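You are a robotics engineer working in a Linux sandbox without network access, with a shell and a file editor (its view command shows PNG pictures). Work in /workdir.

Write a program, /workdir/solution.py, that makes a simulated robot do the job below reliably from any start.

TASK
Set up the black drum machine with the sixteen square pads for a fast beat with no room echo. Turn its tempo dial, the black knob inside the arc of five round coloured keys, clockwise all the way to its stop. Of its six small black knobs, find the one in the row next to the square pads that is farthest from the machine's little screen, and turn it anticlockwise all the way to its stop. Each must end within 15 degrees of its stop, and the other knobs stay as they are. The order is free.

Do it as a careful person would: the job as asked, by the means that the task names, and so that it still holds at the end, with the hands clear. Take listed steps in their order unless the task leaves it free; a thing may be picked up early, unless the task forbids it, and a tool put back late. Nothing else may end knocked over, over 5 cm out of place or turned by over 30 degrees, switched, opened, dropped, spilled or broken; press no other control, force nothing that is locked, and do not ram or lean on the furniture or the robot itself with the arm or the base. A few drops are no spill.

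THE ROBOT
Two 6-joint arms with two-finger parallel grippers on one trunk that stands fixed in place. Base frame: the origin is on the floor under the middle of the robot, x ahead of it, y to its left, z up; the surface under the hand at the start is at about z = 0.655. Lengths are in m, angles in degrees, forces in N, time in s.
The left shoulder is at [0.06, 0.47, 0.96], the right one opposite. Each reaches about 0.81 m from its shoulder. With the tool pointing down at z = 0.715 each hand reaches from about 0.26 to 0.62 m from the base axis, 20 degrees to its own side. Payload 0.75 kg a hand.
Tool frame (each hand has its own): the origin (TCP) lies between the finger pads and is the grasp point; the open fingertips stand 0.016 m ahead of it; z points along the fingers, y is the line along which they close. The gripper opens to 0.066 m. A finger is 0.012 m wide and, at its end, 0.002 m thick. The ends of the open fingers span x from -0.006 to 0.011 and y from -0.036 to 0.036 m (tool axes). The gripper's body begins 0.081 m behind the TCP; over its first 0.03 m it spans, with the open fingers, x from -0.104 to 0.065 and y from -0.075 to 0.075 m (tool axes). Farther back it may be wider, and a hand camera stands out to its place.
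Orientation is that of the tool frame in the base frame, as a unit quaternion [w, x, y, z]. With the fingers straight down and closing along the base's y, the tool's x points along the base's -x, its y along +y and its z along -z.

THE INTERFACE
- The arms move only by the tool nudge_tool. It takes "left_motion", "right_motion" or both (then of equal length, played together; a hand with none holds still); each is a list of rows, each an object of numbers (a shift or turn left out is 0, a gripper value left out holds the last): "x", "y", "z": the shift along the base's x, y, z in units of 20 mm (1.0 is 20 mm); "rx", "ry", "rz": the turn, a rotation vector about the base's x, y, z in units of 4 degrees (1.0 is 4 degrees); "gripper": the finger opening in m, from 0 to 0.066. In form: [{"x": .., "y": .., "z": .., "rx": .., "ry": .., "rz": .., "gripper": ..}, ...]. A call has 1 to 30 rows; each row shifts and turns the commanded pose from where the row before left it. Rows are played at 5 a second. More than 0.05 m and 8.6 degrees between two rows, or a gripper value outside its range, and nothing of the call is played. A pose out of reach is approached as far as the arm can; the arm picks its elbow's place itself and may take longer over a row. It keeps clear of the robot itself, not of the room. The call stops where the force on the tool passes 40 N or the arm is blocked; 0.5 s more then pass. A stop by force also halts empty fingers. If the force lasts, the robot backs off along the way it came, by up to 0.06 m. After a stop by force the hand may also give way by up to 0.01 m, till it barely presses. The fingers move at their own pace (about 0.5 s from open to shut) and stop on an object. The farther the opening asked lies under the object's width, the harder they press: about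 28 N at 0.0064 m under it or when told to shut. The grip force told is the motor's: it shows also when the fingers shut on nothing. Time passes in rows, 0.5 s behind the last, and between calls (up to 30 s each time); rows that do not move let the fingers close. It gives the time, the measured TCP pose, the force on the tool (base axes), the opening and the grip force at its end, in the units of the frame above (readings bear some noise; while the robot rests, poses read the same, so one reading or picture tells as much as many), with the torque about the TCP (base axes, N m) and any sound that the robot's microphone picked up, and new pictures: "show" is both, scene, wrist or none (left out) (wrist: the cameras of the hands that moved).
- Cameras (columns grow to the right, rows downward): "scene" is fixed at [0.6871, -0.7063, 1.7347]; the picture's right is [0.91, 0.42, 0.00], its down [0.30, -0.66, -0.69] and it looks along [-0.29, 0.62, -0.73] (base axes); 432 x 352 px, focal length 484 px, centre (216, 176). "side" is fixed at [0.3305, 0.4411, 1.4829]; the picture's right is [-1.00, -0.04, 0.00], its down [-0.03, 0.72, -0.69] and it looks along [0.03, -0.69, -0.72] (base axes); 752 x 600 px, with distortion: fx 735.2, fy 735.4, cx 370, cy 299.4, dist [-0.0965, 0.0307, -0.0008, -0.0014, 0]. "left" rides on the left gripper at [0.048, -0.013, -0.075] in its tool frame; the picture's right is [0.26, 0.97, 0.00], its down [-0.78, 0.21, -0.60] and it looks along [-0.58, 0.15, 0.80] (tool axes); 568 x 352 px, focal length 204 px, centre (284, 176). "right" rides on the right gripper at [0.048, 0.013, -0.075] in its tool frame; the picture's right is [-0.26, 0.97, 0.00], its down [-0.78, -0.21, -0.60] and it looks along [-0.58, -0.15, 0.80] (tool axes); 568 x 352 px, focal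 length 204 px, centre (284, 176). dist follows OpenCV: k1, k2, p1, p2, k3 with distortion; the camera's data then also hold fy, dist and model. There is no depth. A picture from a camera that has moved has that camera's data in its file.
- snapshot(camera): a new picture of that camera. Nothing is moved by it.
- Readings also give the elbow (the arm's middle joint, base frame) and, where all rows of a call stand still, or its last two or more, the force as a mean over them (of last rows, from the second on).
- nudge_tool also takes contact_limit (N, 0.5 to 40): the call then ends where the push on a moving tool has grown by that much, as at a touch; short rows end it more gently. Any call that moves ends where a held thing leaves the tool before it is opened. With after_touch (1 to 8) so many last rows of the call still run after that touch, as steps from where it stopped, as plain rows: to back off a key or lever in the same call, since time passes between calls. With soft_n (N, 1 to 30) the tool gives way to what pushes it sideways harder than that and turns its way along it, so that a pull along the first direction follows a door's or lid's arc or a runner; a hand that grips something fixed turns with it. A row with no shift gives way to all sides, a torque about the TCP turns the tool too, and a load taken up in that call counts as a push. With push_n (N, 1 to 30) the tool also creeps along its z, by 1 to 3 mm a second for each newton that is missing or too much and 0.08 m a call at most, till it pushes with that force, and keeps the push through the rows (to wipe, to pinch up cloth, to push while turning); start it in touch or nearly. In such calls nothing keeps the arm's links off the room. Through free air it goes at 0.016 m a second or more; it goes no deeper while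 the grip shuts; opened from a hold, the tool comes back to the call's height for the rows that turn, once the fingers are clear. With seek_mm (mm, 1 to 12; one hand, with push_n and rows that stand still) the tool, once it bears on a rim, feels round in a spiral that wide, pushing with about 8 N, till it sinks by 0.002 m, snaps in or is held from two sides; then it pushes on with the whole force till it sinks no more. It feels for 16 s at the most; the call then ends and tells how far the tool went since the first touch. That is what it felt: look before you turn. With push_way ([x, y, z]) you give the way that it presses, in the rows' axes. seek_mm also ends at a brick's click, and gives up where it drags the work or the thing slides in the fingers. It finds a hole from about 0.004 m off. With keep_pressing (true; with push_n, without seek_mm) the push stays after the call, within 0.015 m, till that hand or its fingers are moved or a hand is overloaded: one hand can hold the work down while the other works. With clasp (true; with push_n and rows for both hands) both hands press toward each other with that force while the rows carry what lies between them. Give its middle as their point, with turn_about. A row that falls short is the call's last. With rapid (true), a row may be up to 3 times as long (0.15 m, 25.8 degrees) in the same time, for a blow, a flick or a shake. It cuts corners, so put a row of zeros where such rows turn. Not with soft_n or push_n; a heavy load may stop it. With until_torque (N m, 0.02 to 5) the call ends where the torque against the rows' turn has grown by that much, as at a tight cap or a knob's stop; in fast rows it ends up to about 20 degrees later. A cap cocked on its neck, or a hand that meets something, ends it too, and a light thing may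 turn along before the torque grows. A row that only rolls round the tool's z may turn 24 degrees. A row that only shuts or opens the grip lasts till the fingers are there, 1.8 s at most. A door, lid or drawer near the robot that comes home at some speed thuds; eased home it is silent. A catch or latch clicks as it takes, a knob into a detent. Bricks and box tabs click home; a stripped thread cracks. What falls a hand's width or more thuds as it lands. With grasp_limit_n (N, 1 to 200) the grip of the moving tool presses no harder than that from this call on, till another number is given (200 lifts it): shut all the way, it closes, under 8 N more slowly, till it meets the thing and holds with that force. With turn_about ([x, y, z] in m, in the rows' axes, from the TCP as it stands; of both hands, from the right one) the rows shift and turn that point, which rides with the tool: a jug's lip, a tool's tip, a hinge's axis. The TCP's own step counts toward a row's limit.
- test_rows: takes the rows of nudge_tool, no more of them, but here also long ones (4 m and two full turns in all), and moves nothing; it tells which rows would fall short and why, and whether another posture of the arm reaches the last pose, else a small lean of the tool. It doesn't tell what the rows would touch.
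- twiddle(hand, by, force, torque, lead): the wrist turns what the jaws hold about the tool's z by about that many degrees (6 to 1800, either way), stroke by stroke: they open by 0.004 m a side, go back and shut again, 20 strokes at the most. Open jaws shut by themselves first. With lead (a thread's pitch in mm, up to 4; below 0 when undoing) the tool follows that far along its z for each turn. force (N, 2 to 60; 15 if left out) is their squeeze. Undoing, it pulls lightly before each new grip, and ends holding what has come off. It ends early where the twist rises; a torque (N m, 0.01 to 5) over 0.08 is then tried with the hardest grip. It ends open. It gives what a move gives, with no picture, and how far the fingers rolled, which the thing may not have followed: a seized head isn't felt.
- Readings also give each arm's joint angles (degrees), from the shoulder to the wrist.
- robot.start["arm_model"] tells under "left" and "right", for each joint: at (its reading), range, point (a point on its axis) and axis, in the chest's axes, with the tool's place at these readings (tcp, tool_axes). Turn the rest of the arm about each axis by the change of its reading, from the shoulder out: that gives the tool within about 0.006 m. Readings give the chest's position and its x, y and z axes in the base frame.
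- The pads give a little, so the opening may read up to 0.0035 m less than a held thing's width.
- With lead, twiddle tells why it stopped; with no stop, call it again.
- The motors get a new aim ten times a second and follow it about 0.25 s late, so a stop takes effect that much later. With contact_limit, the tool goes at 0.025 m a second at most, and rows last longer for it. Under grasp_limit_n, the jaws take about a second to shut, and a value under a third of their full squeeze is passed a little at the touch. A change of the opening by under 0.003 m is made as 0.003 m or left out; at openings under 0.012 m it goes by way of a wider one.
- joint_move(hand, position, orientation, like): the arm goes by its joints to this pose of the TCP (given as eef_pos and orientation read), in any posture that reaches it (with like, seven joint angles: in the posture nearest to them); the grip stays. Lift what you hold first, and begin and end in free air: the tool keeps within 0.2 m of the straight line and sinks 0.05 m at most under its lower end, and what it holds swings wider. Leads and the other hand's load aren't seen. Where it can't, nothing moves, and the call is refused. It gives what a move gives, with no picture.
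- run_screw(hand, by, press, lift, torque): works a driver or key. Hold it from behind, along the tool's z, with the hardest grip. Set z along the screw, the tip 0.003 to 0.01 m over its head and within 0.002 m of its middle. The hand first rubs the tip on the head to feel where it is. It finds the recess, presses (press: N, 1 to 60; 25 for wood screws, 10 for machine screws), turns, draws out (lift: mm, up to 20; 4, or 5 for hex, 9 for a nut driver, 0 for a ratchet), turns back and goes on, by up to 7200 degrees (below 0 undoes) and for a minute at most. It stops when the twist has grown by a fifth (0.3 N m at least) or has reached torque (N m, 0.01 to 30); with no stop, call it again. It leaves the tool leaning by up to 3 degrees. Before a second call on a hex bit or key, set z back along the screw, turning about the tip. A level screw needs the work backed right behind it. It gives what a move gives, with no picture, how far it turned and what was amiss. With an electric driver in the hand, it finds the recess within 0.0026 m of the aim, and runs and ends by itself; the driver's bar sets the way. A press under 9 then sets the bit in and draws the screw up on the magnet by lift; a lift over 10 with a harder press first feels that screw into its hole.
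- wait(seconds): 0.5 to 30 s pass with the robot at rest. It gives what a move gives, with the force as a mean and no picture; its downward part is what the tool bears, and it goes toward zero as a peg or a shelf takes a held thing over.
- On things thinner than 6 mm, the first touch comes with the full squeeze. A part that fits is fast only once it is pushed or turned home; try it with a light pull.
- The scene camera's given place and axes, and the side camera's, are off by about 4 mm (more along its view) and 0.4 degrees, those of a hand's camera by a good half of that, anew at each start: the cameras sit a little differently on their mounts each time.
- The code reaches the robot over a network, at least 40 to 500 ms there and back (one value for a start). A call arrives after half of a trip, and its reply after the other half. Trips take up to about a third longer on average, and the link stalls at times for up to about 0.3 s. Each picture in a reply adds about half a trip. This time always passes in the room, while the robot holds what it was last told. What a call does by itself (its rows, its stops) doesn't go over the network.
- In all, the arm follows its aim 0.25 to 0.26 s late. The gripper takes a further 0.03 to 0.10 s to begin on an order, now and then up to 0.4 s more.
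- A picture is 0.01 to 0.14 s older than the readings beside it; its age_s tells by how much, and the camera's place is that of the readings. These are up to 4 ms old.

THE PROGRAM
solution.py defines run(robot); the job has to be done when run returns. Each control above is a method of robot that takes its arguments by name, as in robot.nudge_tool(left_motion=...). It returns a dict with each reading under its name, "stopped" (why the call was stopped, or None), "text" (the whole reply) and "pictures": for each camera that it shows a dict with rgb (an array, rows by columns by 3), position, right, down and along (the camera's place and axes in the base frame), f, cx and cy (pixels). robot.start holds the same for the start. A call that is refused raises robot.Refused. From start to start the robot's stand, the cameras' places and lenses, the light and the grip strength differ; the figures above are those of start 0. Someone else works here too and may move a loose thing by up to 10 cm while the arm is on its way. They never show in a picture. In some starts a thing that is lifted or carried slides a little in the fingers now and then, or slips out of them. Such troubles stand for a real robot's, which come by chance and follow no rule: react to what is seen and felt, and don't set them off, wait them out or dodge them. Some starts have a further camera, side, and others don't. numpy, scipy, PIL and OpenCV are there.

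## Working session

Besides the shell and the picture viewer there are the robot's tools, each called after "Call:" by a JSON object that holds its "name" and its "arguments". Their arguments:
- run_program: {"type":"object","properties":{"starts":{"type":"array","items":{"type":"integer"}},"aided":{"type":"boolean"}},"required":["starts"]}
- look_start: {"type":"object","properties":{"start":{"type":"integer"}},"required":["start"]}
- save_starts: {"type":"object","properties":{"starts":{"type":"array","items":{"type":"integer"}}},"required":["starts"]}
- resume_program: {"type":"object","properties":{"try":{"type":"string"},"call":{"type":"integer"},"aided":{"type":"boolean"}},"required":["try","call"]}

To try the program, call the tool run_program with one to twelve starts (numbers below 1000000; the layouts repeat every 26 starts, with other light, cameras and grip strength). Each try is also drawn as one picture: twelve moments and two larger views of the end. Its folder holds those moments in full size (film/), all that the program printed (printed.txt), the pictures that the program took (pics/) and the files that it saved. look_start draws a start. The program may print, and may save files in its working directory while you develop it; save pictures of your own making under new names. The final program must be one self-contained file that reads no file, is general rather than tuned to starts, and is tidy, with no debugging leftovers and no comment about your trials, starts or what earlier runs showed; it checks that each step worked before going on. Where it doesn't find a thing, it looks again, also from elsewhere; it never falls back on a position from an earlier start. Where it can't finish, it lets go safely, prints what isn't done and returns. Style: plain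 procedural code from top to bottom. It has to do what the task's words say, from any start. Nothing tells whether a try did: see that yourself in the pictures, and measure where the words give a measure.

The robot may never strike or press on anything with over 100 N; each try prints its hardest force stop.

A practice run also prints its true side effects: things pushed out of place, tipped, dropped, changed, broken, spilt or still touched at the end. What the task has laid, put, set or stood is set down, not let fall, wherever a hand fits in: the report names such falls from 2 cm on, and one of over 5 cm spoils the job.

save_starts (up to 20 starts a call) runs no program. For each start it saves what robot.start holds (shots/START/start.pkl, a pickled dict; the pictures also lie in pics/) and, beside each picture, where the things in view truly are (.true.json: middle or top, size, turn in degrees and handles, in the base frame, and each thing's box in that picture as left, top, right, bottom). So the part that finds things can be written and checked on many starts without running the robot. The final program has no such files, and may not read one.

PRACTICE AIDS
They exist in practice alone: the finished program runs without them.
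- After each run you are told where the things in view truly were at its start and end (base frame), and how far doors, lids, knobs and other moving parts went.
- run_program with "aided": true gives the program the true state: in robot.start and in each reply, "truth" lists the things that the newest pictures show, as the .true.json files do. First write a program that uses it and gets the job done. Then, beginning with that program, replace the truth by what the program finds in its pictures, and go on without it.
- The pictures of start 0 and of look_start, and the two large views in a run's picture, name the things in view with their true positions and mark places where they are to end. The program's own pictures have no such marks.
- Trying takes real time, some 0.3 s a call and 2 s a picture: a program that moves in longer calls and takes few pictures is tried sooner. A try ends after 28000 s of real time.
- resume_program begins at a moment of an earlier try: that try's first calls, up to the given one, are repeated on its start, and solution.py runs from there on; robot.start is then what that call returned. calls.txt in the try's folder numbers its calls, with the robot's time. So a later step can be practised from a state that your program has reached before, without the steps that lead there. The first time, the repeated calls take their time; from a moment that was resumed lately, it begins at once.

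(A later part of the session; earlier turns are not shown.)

Call:
{"name": "run_program", "arguments": {"starts": [0,1,5]}}

```text
start 0: the program ran to its end; ended at 71 s after 52 calls; force stops 0; side effects: none; picture: runs/005_start0/film.png
truly, at the start (base frame, m): tempo dial middle [0.42, 0.07, 0.826], turned to 81.0 degrees (shut 0.0, open 270.0); groovebox room knob middle [0.555, -0.133, 0.873], turned to 210.0 degrees (shut 0.0, open 270.0); voice key one middle [0.413, 0.115, 0.819], slid to -0.0 (shut 0.0, open 0.002); voice key five middle [0.415, 0.026, 0.819], slid to -0.0 (shut 0.0, open 0.002); voice key two middle [0.448, 0.106, 0.831], slid to -0.0 (shut 0.0, open 0.002); voice key four middle [0.45, 0.037, 0.831], slid to -0.0 (shut 0.0, open 0.002); voice key three middle [0.464, 0.071, 0.837], slid to -0.0 (shut 0.0, open 0.002); drum pad four middle [0.384, -0.147, 0.807], slid to -0.0 (shut 0.0, open 0.002); drum pad eight middle [0.421, -0.146, 0.82], slid to -0.0 (shut 0.0, open 0.002); drum pad one middle [0.382, -0.042, 0.807], slid to -0.0 (shut 0.0, open 0.002); drum pad three middle [0.383, -0.112, 0.807], slid to -0.0 (shut 0.0, open 0.002); drum pad twelve middle [0.457, -0.145, 0.833], slid to -0.0 (shut 0.0, open 0.002); drum pad seven middle [0.42, -0.111, 0.82], slid to -0.0 (shut 0.0, open 0.002); drum pad five middle [0.418, -0.041, 0.82], slid to -0.0 (shut 0.0, open 0.002); drum pad eleven middle [0.456, -0.11, 0.833], slid to -0.0 (shut 0.0, open 0.002); drum pad nine middle [0.454, -0.04, 0.833], slid to -0.0 (shut 0.0, open 0.002)
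truly, at the end (base frame, m): tempo dial middle [0.42, 0.07, 0.826], turned to 270.0 degrees (shut 0.0, open 270.0); groovebox room knob middle [0.555, -0.133, 0.873], turned to 0.0 degrees (shut 0.0, open 270.0); drum pad four middle [0.384, -0.147, 0.807], slid to -0.0 (shut 0.0, open 0.002); drum pad eight middle [0.42, -0.146, 0.82], slid to -0.0 (shut 0.0, open 0.002); drum pad three middle [0.383, -0.112, 0.807], slid to -0.0 (shut 0.0, open 0.002); drum pad twelve middle [0.457, -0.145, 0.833], slid to -0.0 (shut 0.0, open 0.002); drum pad seven middle [0.42, -0.111, 0.82], slid to -0.0 (shut 0.0, open 0.002); voice key one middle [0.413, 0.115, 0.819], slid to -0.0 (shut 0.0, open 0.002); drum pad eleven middle [0.456, -0.11, 0.833], slid to -0.0 (shut 0.0, open 0.002); drum pad sixteen middle [0.493, -0.145, 0.845], slid to -0.0 (shut 0.0, open 0.002); drum pad two middle [0.382, -0.077, 0.807], slid to -0.0 (shut 0.0, open 0.002); voice key two middle [0.448, 0.106, 0.831], slid to -0.0 (shut 0.0, open 0.002); drum pad six middle [0.419, -0.076, 0.82], slid to -0.0 (shut 0.0, open 0.002); drum pad fifteen middle [0.492, -0.109, 0.845], slid to -0.0 (shut 0.0, open 0.002); drum pad ten middle [0.455, -0.075, 0.833], slid to -0.0 (shut 0.0, open 0.002); drum pad one middle [0.382, -0.042, 0.807], slid to -0.0 (shut 0.0, open 0.002)
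truly, parts that move: tempo dial turns from 0 (shut) to 270 (open) degrees: 81 at the start, 81 to 270 on the way, 270 at the end; groovebox room knob turns from 0 (shut) to 270 (open) degrees: 210 at the start, -0 to 213.4 on the way, 0 at the end; voice key one slides from 0 (shut) to 2 (open) mm: -0 at the start, -0 to -0 on the way, -0 at the end; voice key five slides from 0 (shut) to 2 (open) mm: -0 at the start, -0 to -0 on the way, -0 at the end; voice key two slides from 0 (shut) to 2 (open) mm: -0 at the start, -0 to -0 on the way, -0 at the end; voice key four slides from 0 (shut) to 2 (open) mm: -0 at the start, -0 to -0 on the way, -0 at the end; voice key three slides from 0 (shut) to 2 (open) mm: -0 at the start, -0 to -0 on the way, -0 at the end; drum pad four slides from 0 (shut) to 2 (open) mm: -0 at the start, -0 to -0 on the way, -0 at the end
The tempo dial is at its stop: its pointer reads 0.7 degrees from it.
The room knob is at its stop: its pointer reads 2.7 degrees from it.

start 1: the program ran to its end; ended at 77 s after 46 calls; force stops 0; side effects: none; picture: runs/005_start1/film.png
truly, at the start (base frame, m): tempo dial middle [0.47, 0.12, 0.826], turned to 81.0 degrees (shut 0.0, open 270.0); groovebox room knob middle [0.605, -0.083, 0.873], turned to 210.0 degrees (shut 0.0, open 270.0); drum pad four middle [0.434, -0.097, 0.807], slid to -0.0 (shut 0.0, open 0.002); drum pad three middle [0.433, -0.062, 0.807], slid to -0.0 (shut 0.0, open 0.002); drum pad eight middle [0.471, -0.096, 0.82], slid to -0.0 (shut 0.0, open 0.002); drum pad seven middle [0.47, -0.061, 0.82], slid to -0.0 (shut 0.0, open 0.002); drum pad two middle [0.433, -0.027, 0.807], slid to -0.0 (shut 0.0, open 0.002); drum pad twelve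 middle [0.507, -0.095, 0.833], slid to -0.0 (shut 0.0, open 0.002); drum pad six middle [0.469, -0.026, 0.82], slid to -0.0 (shut 0.0, open 0.002); drum pad eleven middle [0.506, -0.06, 0.833], slid to -0.0 (shut 0.0, open 0.002); drum pad one middle [0.432, 0.009, 0.807], slid to -0.0 (shut 0.0, open 0.002); drum pad ten middle [0.505, -0.025, 0.833], slid to -0.0 (shut 0.0, open 0.002); drum pad five middle [0.468, 0.009, 0.82], slid to -0.0 (shut 0.0, open 0.002); drum pad sixteen middle [0.543, -0.094, 0.845], slid to -0.0 (shut 0.0, open 0.002); drum pad fifteen middle [0.542, -0.059, 0.845], slid to -0.0 (shut 0.0, open 0.002); drum pad nine middle [0.504, 0.01, 0.833], slid to -0.0 (shut 0.0, open 0.002)
truly, at the end (base frame, m): tempo dial middle [0.469, 0.12, 0.826], turned to 270.0 degrees (shut 0.0, open 270.0); groovebox room knob middle [0.602, -0.085, 0.873], turned to 0.0 degrees (shut 0.0, open 270.0); voice key one middle [0.463, 0.165, 0.819], slid to -0.0 (shut 0.0, open 0.002); drum pad four middle [0.431, -0.097, 0.807], slid to -0.0 (shut 0.0, open 0.002); voice key two middle [0.498, 0.155, 0.831], slid to -0.0 (shut 0.0, open 0.002); drum pad eight middle [0.467, -0.096, 0.82], slid to -0.0 (shut 0.0, open 0.002); drum pad three middle [0.431, -0.062, 0.807], slid to -0.0 (shut 0.0, open 0.002); voice key five middle [0.464, 0.076, 0.819], slid to -0.0 (shut 0.0, open 0.002); voice key three middle [0.513, 0.121, 0.836], slid to -0.0 (shut 0.0, open 0.002); drum pad twelve middle [0.504, -0.096, 0.833], slid to -0.0 (shut 0.0, open 0.002); drum pad seven middle [0.467, -0.061, 0.82], slid to -0.0 (shut 0.0, open 0.002); voice key four middle [0.499, 0.086, 0.831], slid to -0.0 (shut 0.0, open 0.002); drum pad two middle [0.43, -0.026, 0.807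], slid to -0.0 (shut 0.0, open 0.002); drum pad eleven middle [0.503, -0.061, 0.833], slid to -0.0 (shut 0.0, open 0.002); drum pad sixteen middle [0.54, -0.095, 0.845], slid to -0.0 (shut 0.0, open 0.002); headphone plug middle [0.563, -0.246, 0.822], turned -90.0 degrees
truly, parts that move: tempo dial turns from 0 (shut) to 270 (open) degrees: 81 at the start, 81 to 270 on the way, 270 at the end; groovebox room knob turns from 0 (shut) to 270 (open) degrees: 210 at the start, -0 to 215.8 on the way, 0 at the end; drum pad four slides from 0 (shut) to 2 (open) mm: -0 at the start, -0 to -0 on the way, -0 at the end; drum pad three slides from 0 (shut) to 2 (open) mm: -0 at the start, -0 to -0 on the way, -0 at the end; drum pad eight slides from 0 (shut) to 2 (open) mm: -0 at the start, -0 to -0 on the way, -0 at the end; drum pad seven slides from 0 (shut) to 2 (open) mm: -0 at the start, -0 to -0 on the way, -0 at the end; drum pad two slides from 0 (shut) to 2 (open) mm: -0 at the start, -0 to -0 on the way, -0 at the end; drum pad twelve slides from 0 (shut) to 2 (open) mm: -0 at the start, -0 to -0 on the way, -0 at the end
The tempo dial is at its stop: its pointer reads 0.4 degrees from it.
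The room knob is at its stop: its pointer reads 1.9 degrees from it.

start 5: the program ran to its end; ended at 73 s after 44 calls; force stops 0; side effects: none; picture: runs/005_start5/film.png
truly, at the start (base frame, m): tempo dial middle [0.42, 0.12, 0.826], turned to 81.0 degrees (shut 0.0, open 270.0); groovebox room knob middle [0.555, -0.083, 0.873], turned to 210.0 degrees (shut 0.0, open 270.0); drum pad four middle [0.384, -0.097, 0.807], slid to -0.0 (shut 0.0, open 0.002); drum pad eight middle [0.421, -0.096, 0.82], slid to -0.0 (shut 0.0, open 0.002); drum pad three middle [0.383, -0.062, 0.807], slid to -0.0 (shut 0.0, open 0.002); drum pad seven middle [0.42, -0.061, 0.82], slid to -0.0 (shut 0.0, open 0.002); drum pad twelve middle [0.457, -0.095, 0.833], slid to -0.0 (shut 0.0, open 0.002); drum pad two middle [0.383, -0.027, 0.807], slid to -0.0 (shut 0.0, open 0.002); drum pad eleven middle [0.456, -0.06, 0.833], slid to -0.0 (shut 0.0, open 0.002); drum pad six middle [0.419, -0.026, 0.82], slid to -0.0 (shut 0.0, open 0.002); drum pad ten middle [0.455, -0.025, 0.833], slid to -0.0 (shut 0.0, open 0.002); drum pad sixteen middle [0.493, -0.095, 0.845], slid to -0.0 (shut 0.0, open 0.002); drum pad one middle [0.382, 0.008, 0.807], slid to -0.0 (shut 0.0, open 0.002); drum pad fifteen middle [0.492, -0.059, 0.845], slid to -0.0 (shut 0.0, open 0.002); drum pad five middle [0.418, 0.009, 0.82], slid to -0.0 (shut 0.0, open 0.002); drum pad nine middle [0.454, 0.01, 0.833], slid to -0.0 (shut 0.0, open 0.002)
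truly, at the end (base frame, m): tempo dial middle [0.42, 0.12, 0.826], turned to 270.0 degrees (shut 0.0, open 270.0); groovebox room knob middle [0.555, -0.083, 0.873], turned to 0.0 degrees (shut 0.0, open 270.0); voice key one middle [0.413, 0.165, 0.819], slid to -0.0 (shut 0.0, open 0.002); voice key two middle [0.448, 0.156, 0.831], slid to -0.0 (shut 0.0, open 0.002); drum pad four middle [0.384, -0.097, 0.807], slid to -0.0 (shut 0.0, open 0.002); drum pad eight middle [0.42, -0.096, 0.82], slid to -0.0 (shut 0.0, open 0.002); voice key three middle [0.464, 0.122, 0.836], slid to -0.0 (shut 0.0, open 0.002); drum pad twelve middle [0.457, -0.095, 0.833], slid to -0.0 (shut 0.0, open 0.002); voice key five middle [0.415, 0.076, 0.819], slid to -0.0 (shut 0.0, open 0.002); groovebox run key middle [0.524, 0.169, 0.858], slid to -0.0 (shut 0.0, open 0.002); drum pad three middle [0.383, -0.062, 0.807], slid to -0.0 (shut 0.0, open 0.002); voice key four middle [0.45, 0.087, 0.831], slid to -0.0 (shut 0.0, open 0.002); drum pad seven middle [0.419, -0.061, 0.82], slid to -0.0 (shut 0.0, open 0.002); groovebox halt key middle [0.525, 0.133, 0.858], slid to -0.0 (shut 0.0, open 0.002); drum pad sixteen middle [0.493, -0.094, 0.845], slid to -0.0 (shut 0.0, open 0.002); headphone plug middle [0.513, -0.246, 0.822], turned -90.0 degrees
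truly, parts that move: tempo dial turns from 0 (shut) to 270 (open) degrees: 81 at the start, 81 to 270 on the way, 270 at the end; groovebox room knob turns from 0 (shut) to 270 (open) degrees: 210 at the start, -0 to 211 on the way, 0 at the end; drum pad four slides from 0 (shut) to 2 (open) mm: -0 at the start, -0 to -0 on the way, -0 at the end; drum pad eight slides from 0 (shut) to 2 (open) mm: -0 at the start, -0 to -0 on the way, -0 at the end; drum pad three slides from 0 (shut) to 2 (open) mm: -0 at the start, -0 to -0 on the way, -0 at the end; drum pad seven slides from 0 (shut) to 2 (open) mm: -0 at the start, -0 to -0 on the way, -0 at the end; drum pad twelve slides from 0 (shut) to 2 (open) mm: -0 at the start, -0 to -0 on the way, -0 at the end; drum pad two slides from 0 (shut) to 2 (open) mm: -0 at the start, -0 to -0 on the way, -0 at the end
The tempo dial is at its stop: its pointer reads 0.4 degrees from it.
The room knob is at its stop: its pointer reads 2.0 degrees from it.
```

```bash
cd /workdir; cat runs/005_start1/trace.txt | cut -c1-150; echo; grep -E ' (set_fi|roll_h)' -A1 runs/005_start0/trace.txt | cut -c1-130;  grep -E ' (set_fi|roll_h)' runs/005_start5/trace.txt | cut -c1-130
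```

```text
1.5 l travel w 66.1 g 0.0 F 16 tz -0.05 j3 96 j6 48 e [ 0.1 1.6 -0.3 0.2 0.3 -0. ]
2.8 r travel w 66.1 g 0.0 F 15 tz 0.03 j3 96 j6 48 e [ 0.2 1.8 -0.3 -0.1 -0.1 0.4]
4.5 l travel w 66.1 g 0.0 F 18 tz 0.00 j3 73 j6 58 e [-0.2 0.2 0.8 0.4 0.5 -0. ]
6.3 l set_fi w 66.1 g 0.0 F 13 tz -0.00 j3 73 j6 58 e [0.1 1.6 0.3 0.1 0. 0. ]
6.3 l survey tip [ 29.9 -9.8 125.2] lean 3.0 w 66.1 g 0.0 F 13 tz -0.00 j3 73 j6 58 e [0.1 1.6 0.3 0.1 0. 0. ]
8.9 l glide tip [ 2. 2.1 44.7] lean 0.1 w 42.6 g 0.0 F 7 tz -0.01 j3 81 j6 68 e [ 0.1 0.8 -0.8 0.5 0.5 -0.4]
8.9 l look_c tip [-1.3 5.4 45.4] lean 0.4 togo 189.1 fit [(224, 0.97), (224, 0.97)]
11.1 l glide tip [-3.1 0.7 21.1] lean 0.3 w 42.6 g 0.0 F 7 tz 0.02 j3 82 j6 68 e [-0.1 0.5 -0. 0.3 0.4 -0.5]
11.1 l look_c tip [-4.3 1.6 21. ] lean 0.5 togo 189.0 fit [(184, 0.99), (184, 0.99)]
12.5 l glide tip [ 1.8 2.3 24.1] lean 0.4 w 42.6 g 0.0 F 13 tz 0.02 j3 81 j6 68 e [-0.2 1.1 0.4 0. 0.4 -0.2]
12.5 l look_c tip [ 1.9 2.2 24.1] lean 0.3 togo 188.8 fit [(196, 0.98), (196, 0.98)]
14.3 l glide tip [ 0.8 -0.4 10.4] lean 0.5 w 42.6 g 0.0 F 7 tz -0.02 j3 82 j6 68 e [ 0.1 0.1 0.4 0.2 -0.3 0.1]
14.3 l look_c tip [ 0.1 0.2 10.2] lean 0.5 togo 189.2 fit [(176, 0.99), (176, 0.99)]
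16.1 l glide tip [-0.3 -0.8 5. ] lean 0.1 w 42.6 g 0.0 F 18 tz -0.10 j3 81 j6 68 e [ 0.1 0.3 0.8 0.1 -0.4 -0.1]
16.1 l look_c tip [-0.2 -0.8 4.8] lean 0.1 togo 189.7 fit [(169, 0.99), (169, 0.99)]
18.4 l set_fi tip [ 0.6 -1.5 4.6] lean 0.2 w 29.1 g 8.7 F 1 tz 0.04 j3 81 j6 68 e [ 0. 1.5 0.4 -0.2 -0.1 0.2]
24.1 l roll_h tip [-0.1 1.3 4.6] lean 0.2 w 29.1 g 8.8 F 1 tz 0.03 j3 81 j6 -111 e [-0.1 1.5 0.4 0. -0.1 0.3]
24.1 l look_c tip [-0.4 1.6 5. ] lean 0.1 togo 9.6 fit [(156, 1.0), (156, 1.0)]
26.1 l roll_h tip [0.1 1.6 5.3] lean 0.1 w 28.8 g 8.1 F 5 tz -0.26 j3 81 j6 -130 e [-0.1 1.5 0.3 0. -0.1 1.1]
26.1 l look_c tip [0.1 1.6 5.3] lean 0.2 togo -0.6 fit [(159, 0.96), (159, 0.96)]
28.3 l set_fi tip [0.1 1.6 5.6] lean 0.2 w 40.6 g 0.0 F 1 tz -0.04 j3 81 j6 -130 e [-0.1 1.3 0.4 0.1 0. -0.1]
30.4 l glide tip [-0.4 1.5 51.6] lean 0.2 w 40.6 g 0.0 F 20 tz -0.00 j3 82 j6 -130 e [-0.1 2.5 -0.2 -0.1 0.2 0.3]
36.5 l glide tip [ 0.8 -0.7 43.6] lean 0.2 w 40.6 g 0.0 F 10 tz 0.09 j3 82 j6 68 e [ 0.1 0.5 0.5 0.3 -0.1 -0.4]
36.5 l look_c tip [ 2.7 -2.3 43.5] lean 0.3 togo 0.4 fit [(223, 0.97), (224, 0.97)]
38.5 l travel tip [-126.2 -107.4 286.1] lean 21.3 w 40.6 g 0.0 F 14 tz -0.03 j3 96 j6 48 e [ 0.1 1.6 -0.1 -0.4 -0.3 0.6]
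40.4 r travel w 66.1 g 0.1 F 26 tz 0.01 j3 43 j6 56 e [-0.2 0.2 1.1 0.3 0.1 -0.2]
42.3 r set_fi w 66.1 g 0.0 F 18 tz -0.02 j3 44 j6 56 e [ 0. 1.5 1.1 0. -0.5 0.1]
42.3 r survey tip [ -73.3 -144.6 119.8] lean 3.4 w 66.1 g 0.0 F 18 tz -0.02 j3 44 j6 56 e [ 0. 1.5 1.1 0. -0.5 0.1]
47.2 r glide tip [-0.3 0.2 45.8] lean 6.9 w 33.3 g 0.0 F 30 tz -0.00 j3 35 j6 120 e [ 0.1 0.4 0.6 0.2 0.5 -0.4]
47.2 r look_c tip [-3.1 3.1 49.8] lean 7.4 togo 210.7 fit [(155, 0.99), (155, 0.99)]
49.8 r glide tip [-0.9 -0.8 22.6] lean 5.9 w 33.3 g 0.0 F 33 tz 0.04 j3 32 j6 119 e [ 0.2 0.7 0.3 0.3 0.1 -0.1]
49.8 r look_c tip [-0.5 0.2 22.2] lean 5.9 togo 210.6 fit [(114, 0.97), (114, 0.97)]
51.6 r glide tip [ 0. -1. 7.8] lean 5.9 w 33.3 g 0.0 F 30 tz 0.02 j3 33 j6 120 e [ 0.3 0.6 0.6 -0.2 0.2 -0.1]
51.6 r look_c tip [ 0.1 -0.7 7.7] lean 6.0 togo 210.8 fit [(89, 0.93), (89, 0.93)]
53.0 r glide tip [0.4 0.3 5.6] lean 6.0 w 33.3 g 0.0 F 32 tz 0.01 j3 32 j6 120 e [ 0.2 0.5 0.8 -0.1 -0.2 0.2]
53.0 r look_c tip [0.6 0.3 6.2] lean 6.0 togo 210.1 fit [(87, 0.96), (87, 0.96)]
55.2 r set_fi tip [3.2 1. 2.8] lean 6.1 w 19.9 g 9.2 F 35 tz 0.07 j3 33 j6 120 e [-0.2 1.3 1.3 -0.5 -0.9 0.4]
61.6 r roll_h tip [-0.4 -3.7 5.9] lean 5.8 w 19.6 g 11.4 F 36 tz -0.02 j3 33 j6 -81 e [ 0.3 1.1 1.2 0.3 -0.3 0.5]
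61.6 r look_c tip [-1.6 -0.7 4.8] lean 6.2 togo 11.1 fit [(148, 0.93), (148, 0.93)]
63.8 r roll_h tip [-1.3 -1.2 4.7] lean 5.8 w 19.9 g 11.7 F 7 tz 0.16 j3 32 j6 -100 e [0.3 1.5 0.4 0.5 0.6 0.6]
63.8 r look_c tip [-1.4 -1.3 4.8] lean 5.7 togo -1.6 fit [(151, 0.93), (151, 0.93)]
66.0 r set_fi tip [-0.1 -0.9 4.8] lean 5.6 w 32.8 g 0.0 F 9 tz -0.05 j3 32 j6 -101 e [-0.1 1.4 0.4 0. 0.1 -0.2]
68.1 r glide tip [ 4.1 -6. 44.3] lean 5.0 w 32.8 g 0.1 F 33 tz 0.01 j3 38 j6 -100 e [-0.2 3.1 -0.4 0.2 0.1 -0.5]
74.8 r glide tip [ 0.5 1.1 44.6] lean 5.7 w 32.8 g 0.0 F 32 tz -0.01 j3 35 j6 120 e [ 0. 1.2 -0.7 0.1 0.7 -0.8]
74.8 r look_c tip [-0.3 -0.1 44.3] lean 5.5 togo -1.9 fit [(147, 0.99), (148, 0.99)]
77.2 r travel tip [ 150.5 -245.4 293.3] lean 21.7 w 32.8 g 0.0 F 14 tz 0.02 j3 96 j6 48 e [-0.2 1.6 -0.1 -0.2 -0.3 0.3]

5.8 l set_fi w 66.0 g 0.1 F 6 tz 0.02 j3 70 j6 65 e [0. 1.6 0.3 0.3 0. 0. ]
5.8 l survey tip [ 27.5 -7.5 116.7] lean 1.5 w 66.0 g 0.1 F 6 tz 0.02 j3 70 j6 65 e [0. 1.6 0.3 0.3 0. 0. ]
--
15.6 l set_fi tip [0.1 1.5 7.3] lean 0.0 w 29.1 g 8.7 F 7 tz 0.08 j3 80 j6 78 e [ 0. 1.4 0.3 -0. 0.1 -0. ]
21.1 l roll_h tip [ 0.4 -1.2 7.3] lean 0.5 w 29.1 g 8.0 F 3 tz -0.14 j3 81 j6 -100 e [0.3 1.5 0.5 0.4 0.3 0.7]
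21.1 l look_c tip [ 0.2 -1.2 7.1] lean 0.5 togo 9.4 fit [(148, 0.99), (148, 0.99)]
23.4 l roll_h tip [0.1 0.5 6.7] lean 0.5 w 28.7 g 8.5 F 1 tz 0.01 j3 81 j6 -121 e [0.1 1.4 0.5 0.4 0.1 0.2]
23.4 l look_c tip [-0. 0.7 6.8] lean 0.5 togo -0.6 fit [(160, 0.96), (160, 0.96)]
25.3 l set_fi tip [-0.2 1.4 6.6] lean 0.4 w 40.6 g 0.1 F 12 tz -0.02 j3 81 j6 -121 e [-0.1 1.4 0.5 0.1 -0.1 -0. ]
27.2 l glide tip [ 0.8 1.2 51.6] lean 0.4 w 40.6 g 0.1 F 18 tz 0.03 j3 81 j6 -121 e [-0.1 2.5 0.2 -0.2 -0.3 0.6]
--
37.9 r set_fi w 66.0 g 0.1 F 8 tz -0.02 j3 74 j6 62 e [ 0. 1.5 0.3 0. -0. 0. ]
37.9 r survey tip [ -82.5 -145.8 115.1] lean 2.6 w 66.0 g 0.1 F 8 tz -0.02 j3 74 j6 62 e [ 0. 1.5 0.3 0. -0. 0. ]
--
51.5 r set_fi tip [-0.9 -0. 7.3] lean 0.1 w 18.9 g 8.5 F 3 tz 0.06 j3 60 j6 117 e [0.1 1.6 0.3 0.2 0.1 0. ]
57.7 r roll_h tip [1. 0.6 7.1] lean 0.1 w 18.7 g 7.8 F 5 tz 0.02 j3 61 j6 -84 e [ 0.1 1.5 0.5 0.1 -0.1 0.7]
57.7 r look_c tip [1.4 0.6 7.4] lean 0.4 togo 11.7 fit [(149, 0.92), (149, 0.92)]
59.4 r roll_h tip [1.3 1.1 7.8] lean 0.4 w 19.0 g 8.6 F 2 tz 0.13 j3 61 j6 -104 e [-0. 1.5 0.4 0.3 0.1 0.8]
59.4 r look_c tip [1.3 1.2 7.9] lean 0.4 togo -2.5 fit [(142, 0.93), (142, 0.93)]
61.2 r set_fi tip [1.5 1.3 7.9] lean 0.3 w 33.0 g 0.0 F 6 tz -0.06 j3 61 j6 -104 e [-0. 1.6 0.3 0. -0. -0.3]
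63.2 r glide tip [ 1.5 0.3 51.5] lean 0.0 w 33.0 g 0.1 F 22 tz -0.04 j3 61 j6 -104 e [-0.1 2.9 -0. -0.4 -0.2 0.3]
6.3 l set_fi w 66.0 g 0.1 F 9 tz -0.00 j3 82 j6 63 e [ 0.1 1.6 0.1 0. -0.1 -0.1]
16.6 l set_fi tip [0.5 0.4 4.4] lean 0.1 w 29.1 g 10.0 F 3 tz -0.12 j3 95 j6 79 e [ 0.1 1.4 0.3 -0.1 -0.2 0.4]
22.2 l roll_h tip [ 0.1 -0.5 4.2] lean 0.5 w 29.1 g 10.3 F 4 tz -0.16 j3 95 j6 -99 e [0.2 1.4 0.4 0.3 0. 0.5]
24.1 l roll_h tip [0.1 0.7 4.2] lean 0.3 w 28.9 g 9.9 F 1 tz -0.13 j3 95 j6 -119 e [0.2 1.4 0.4 0.1 0. 0.8]
26.2 l set_fi tip [-0. 0.6 4.4] lean 0.3 w 40.8 g 0.1 F 5 tz 0.04 j3 95 j6 -119 e [-0. 1.4 0.3 0.2 0. -0.1]
39.8 r set_fi w 66.0 g 0.1 F 16 tz 0.03 j3 55 j6 61 e [0. 1.6 0.2 0.1 0.3 0. ]
51.5 r set_fi tip [-1. -0.2 5.4] lean 0.1 w 19.0 g 10.0 F 15 tz 0.02 j3 40 j6 124 e [ 0. 1.5 0.5 0.2 -0.1 -0.1]
57.9 r roll_h tip [0.5 0.5 5.4] lean 0.2 w 19.0 g 9.1 F 1 tz 0.02 j3 40 j6 -77 e [ 0. 1.5 0.5 0.1 -0.2 0. ]
59.8 r roll_h tip [1.4 1.2 6. ] lean 0.5 w 19.0 g 10.0 F 32 tz 0.18 j3 40 j6 -96 e [ 0. 1.4 0.8 0. -0.3 1. ]
61.9 r set_fi tip [2.4 0.7 5. ] lean 0.3 w 33.0 g 0.0 F 13 tz -0.02 j3 40 j6 -96 e [ 0. 1.5 0.5 0. 0. -0. ]
```

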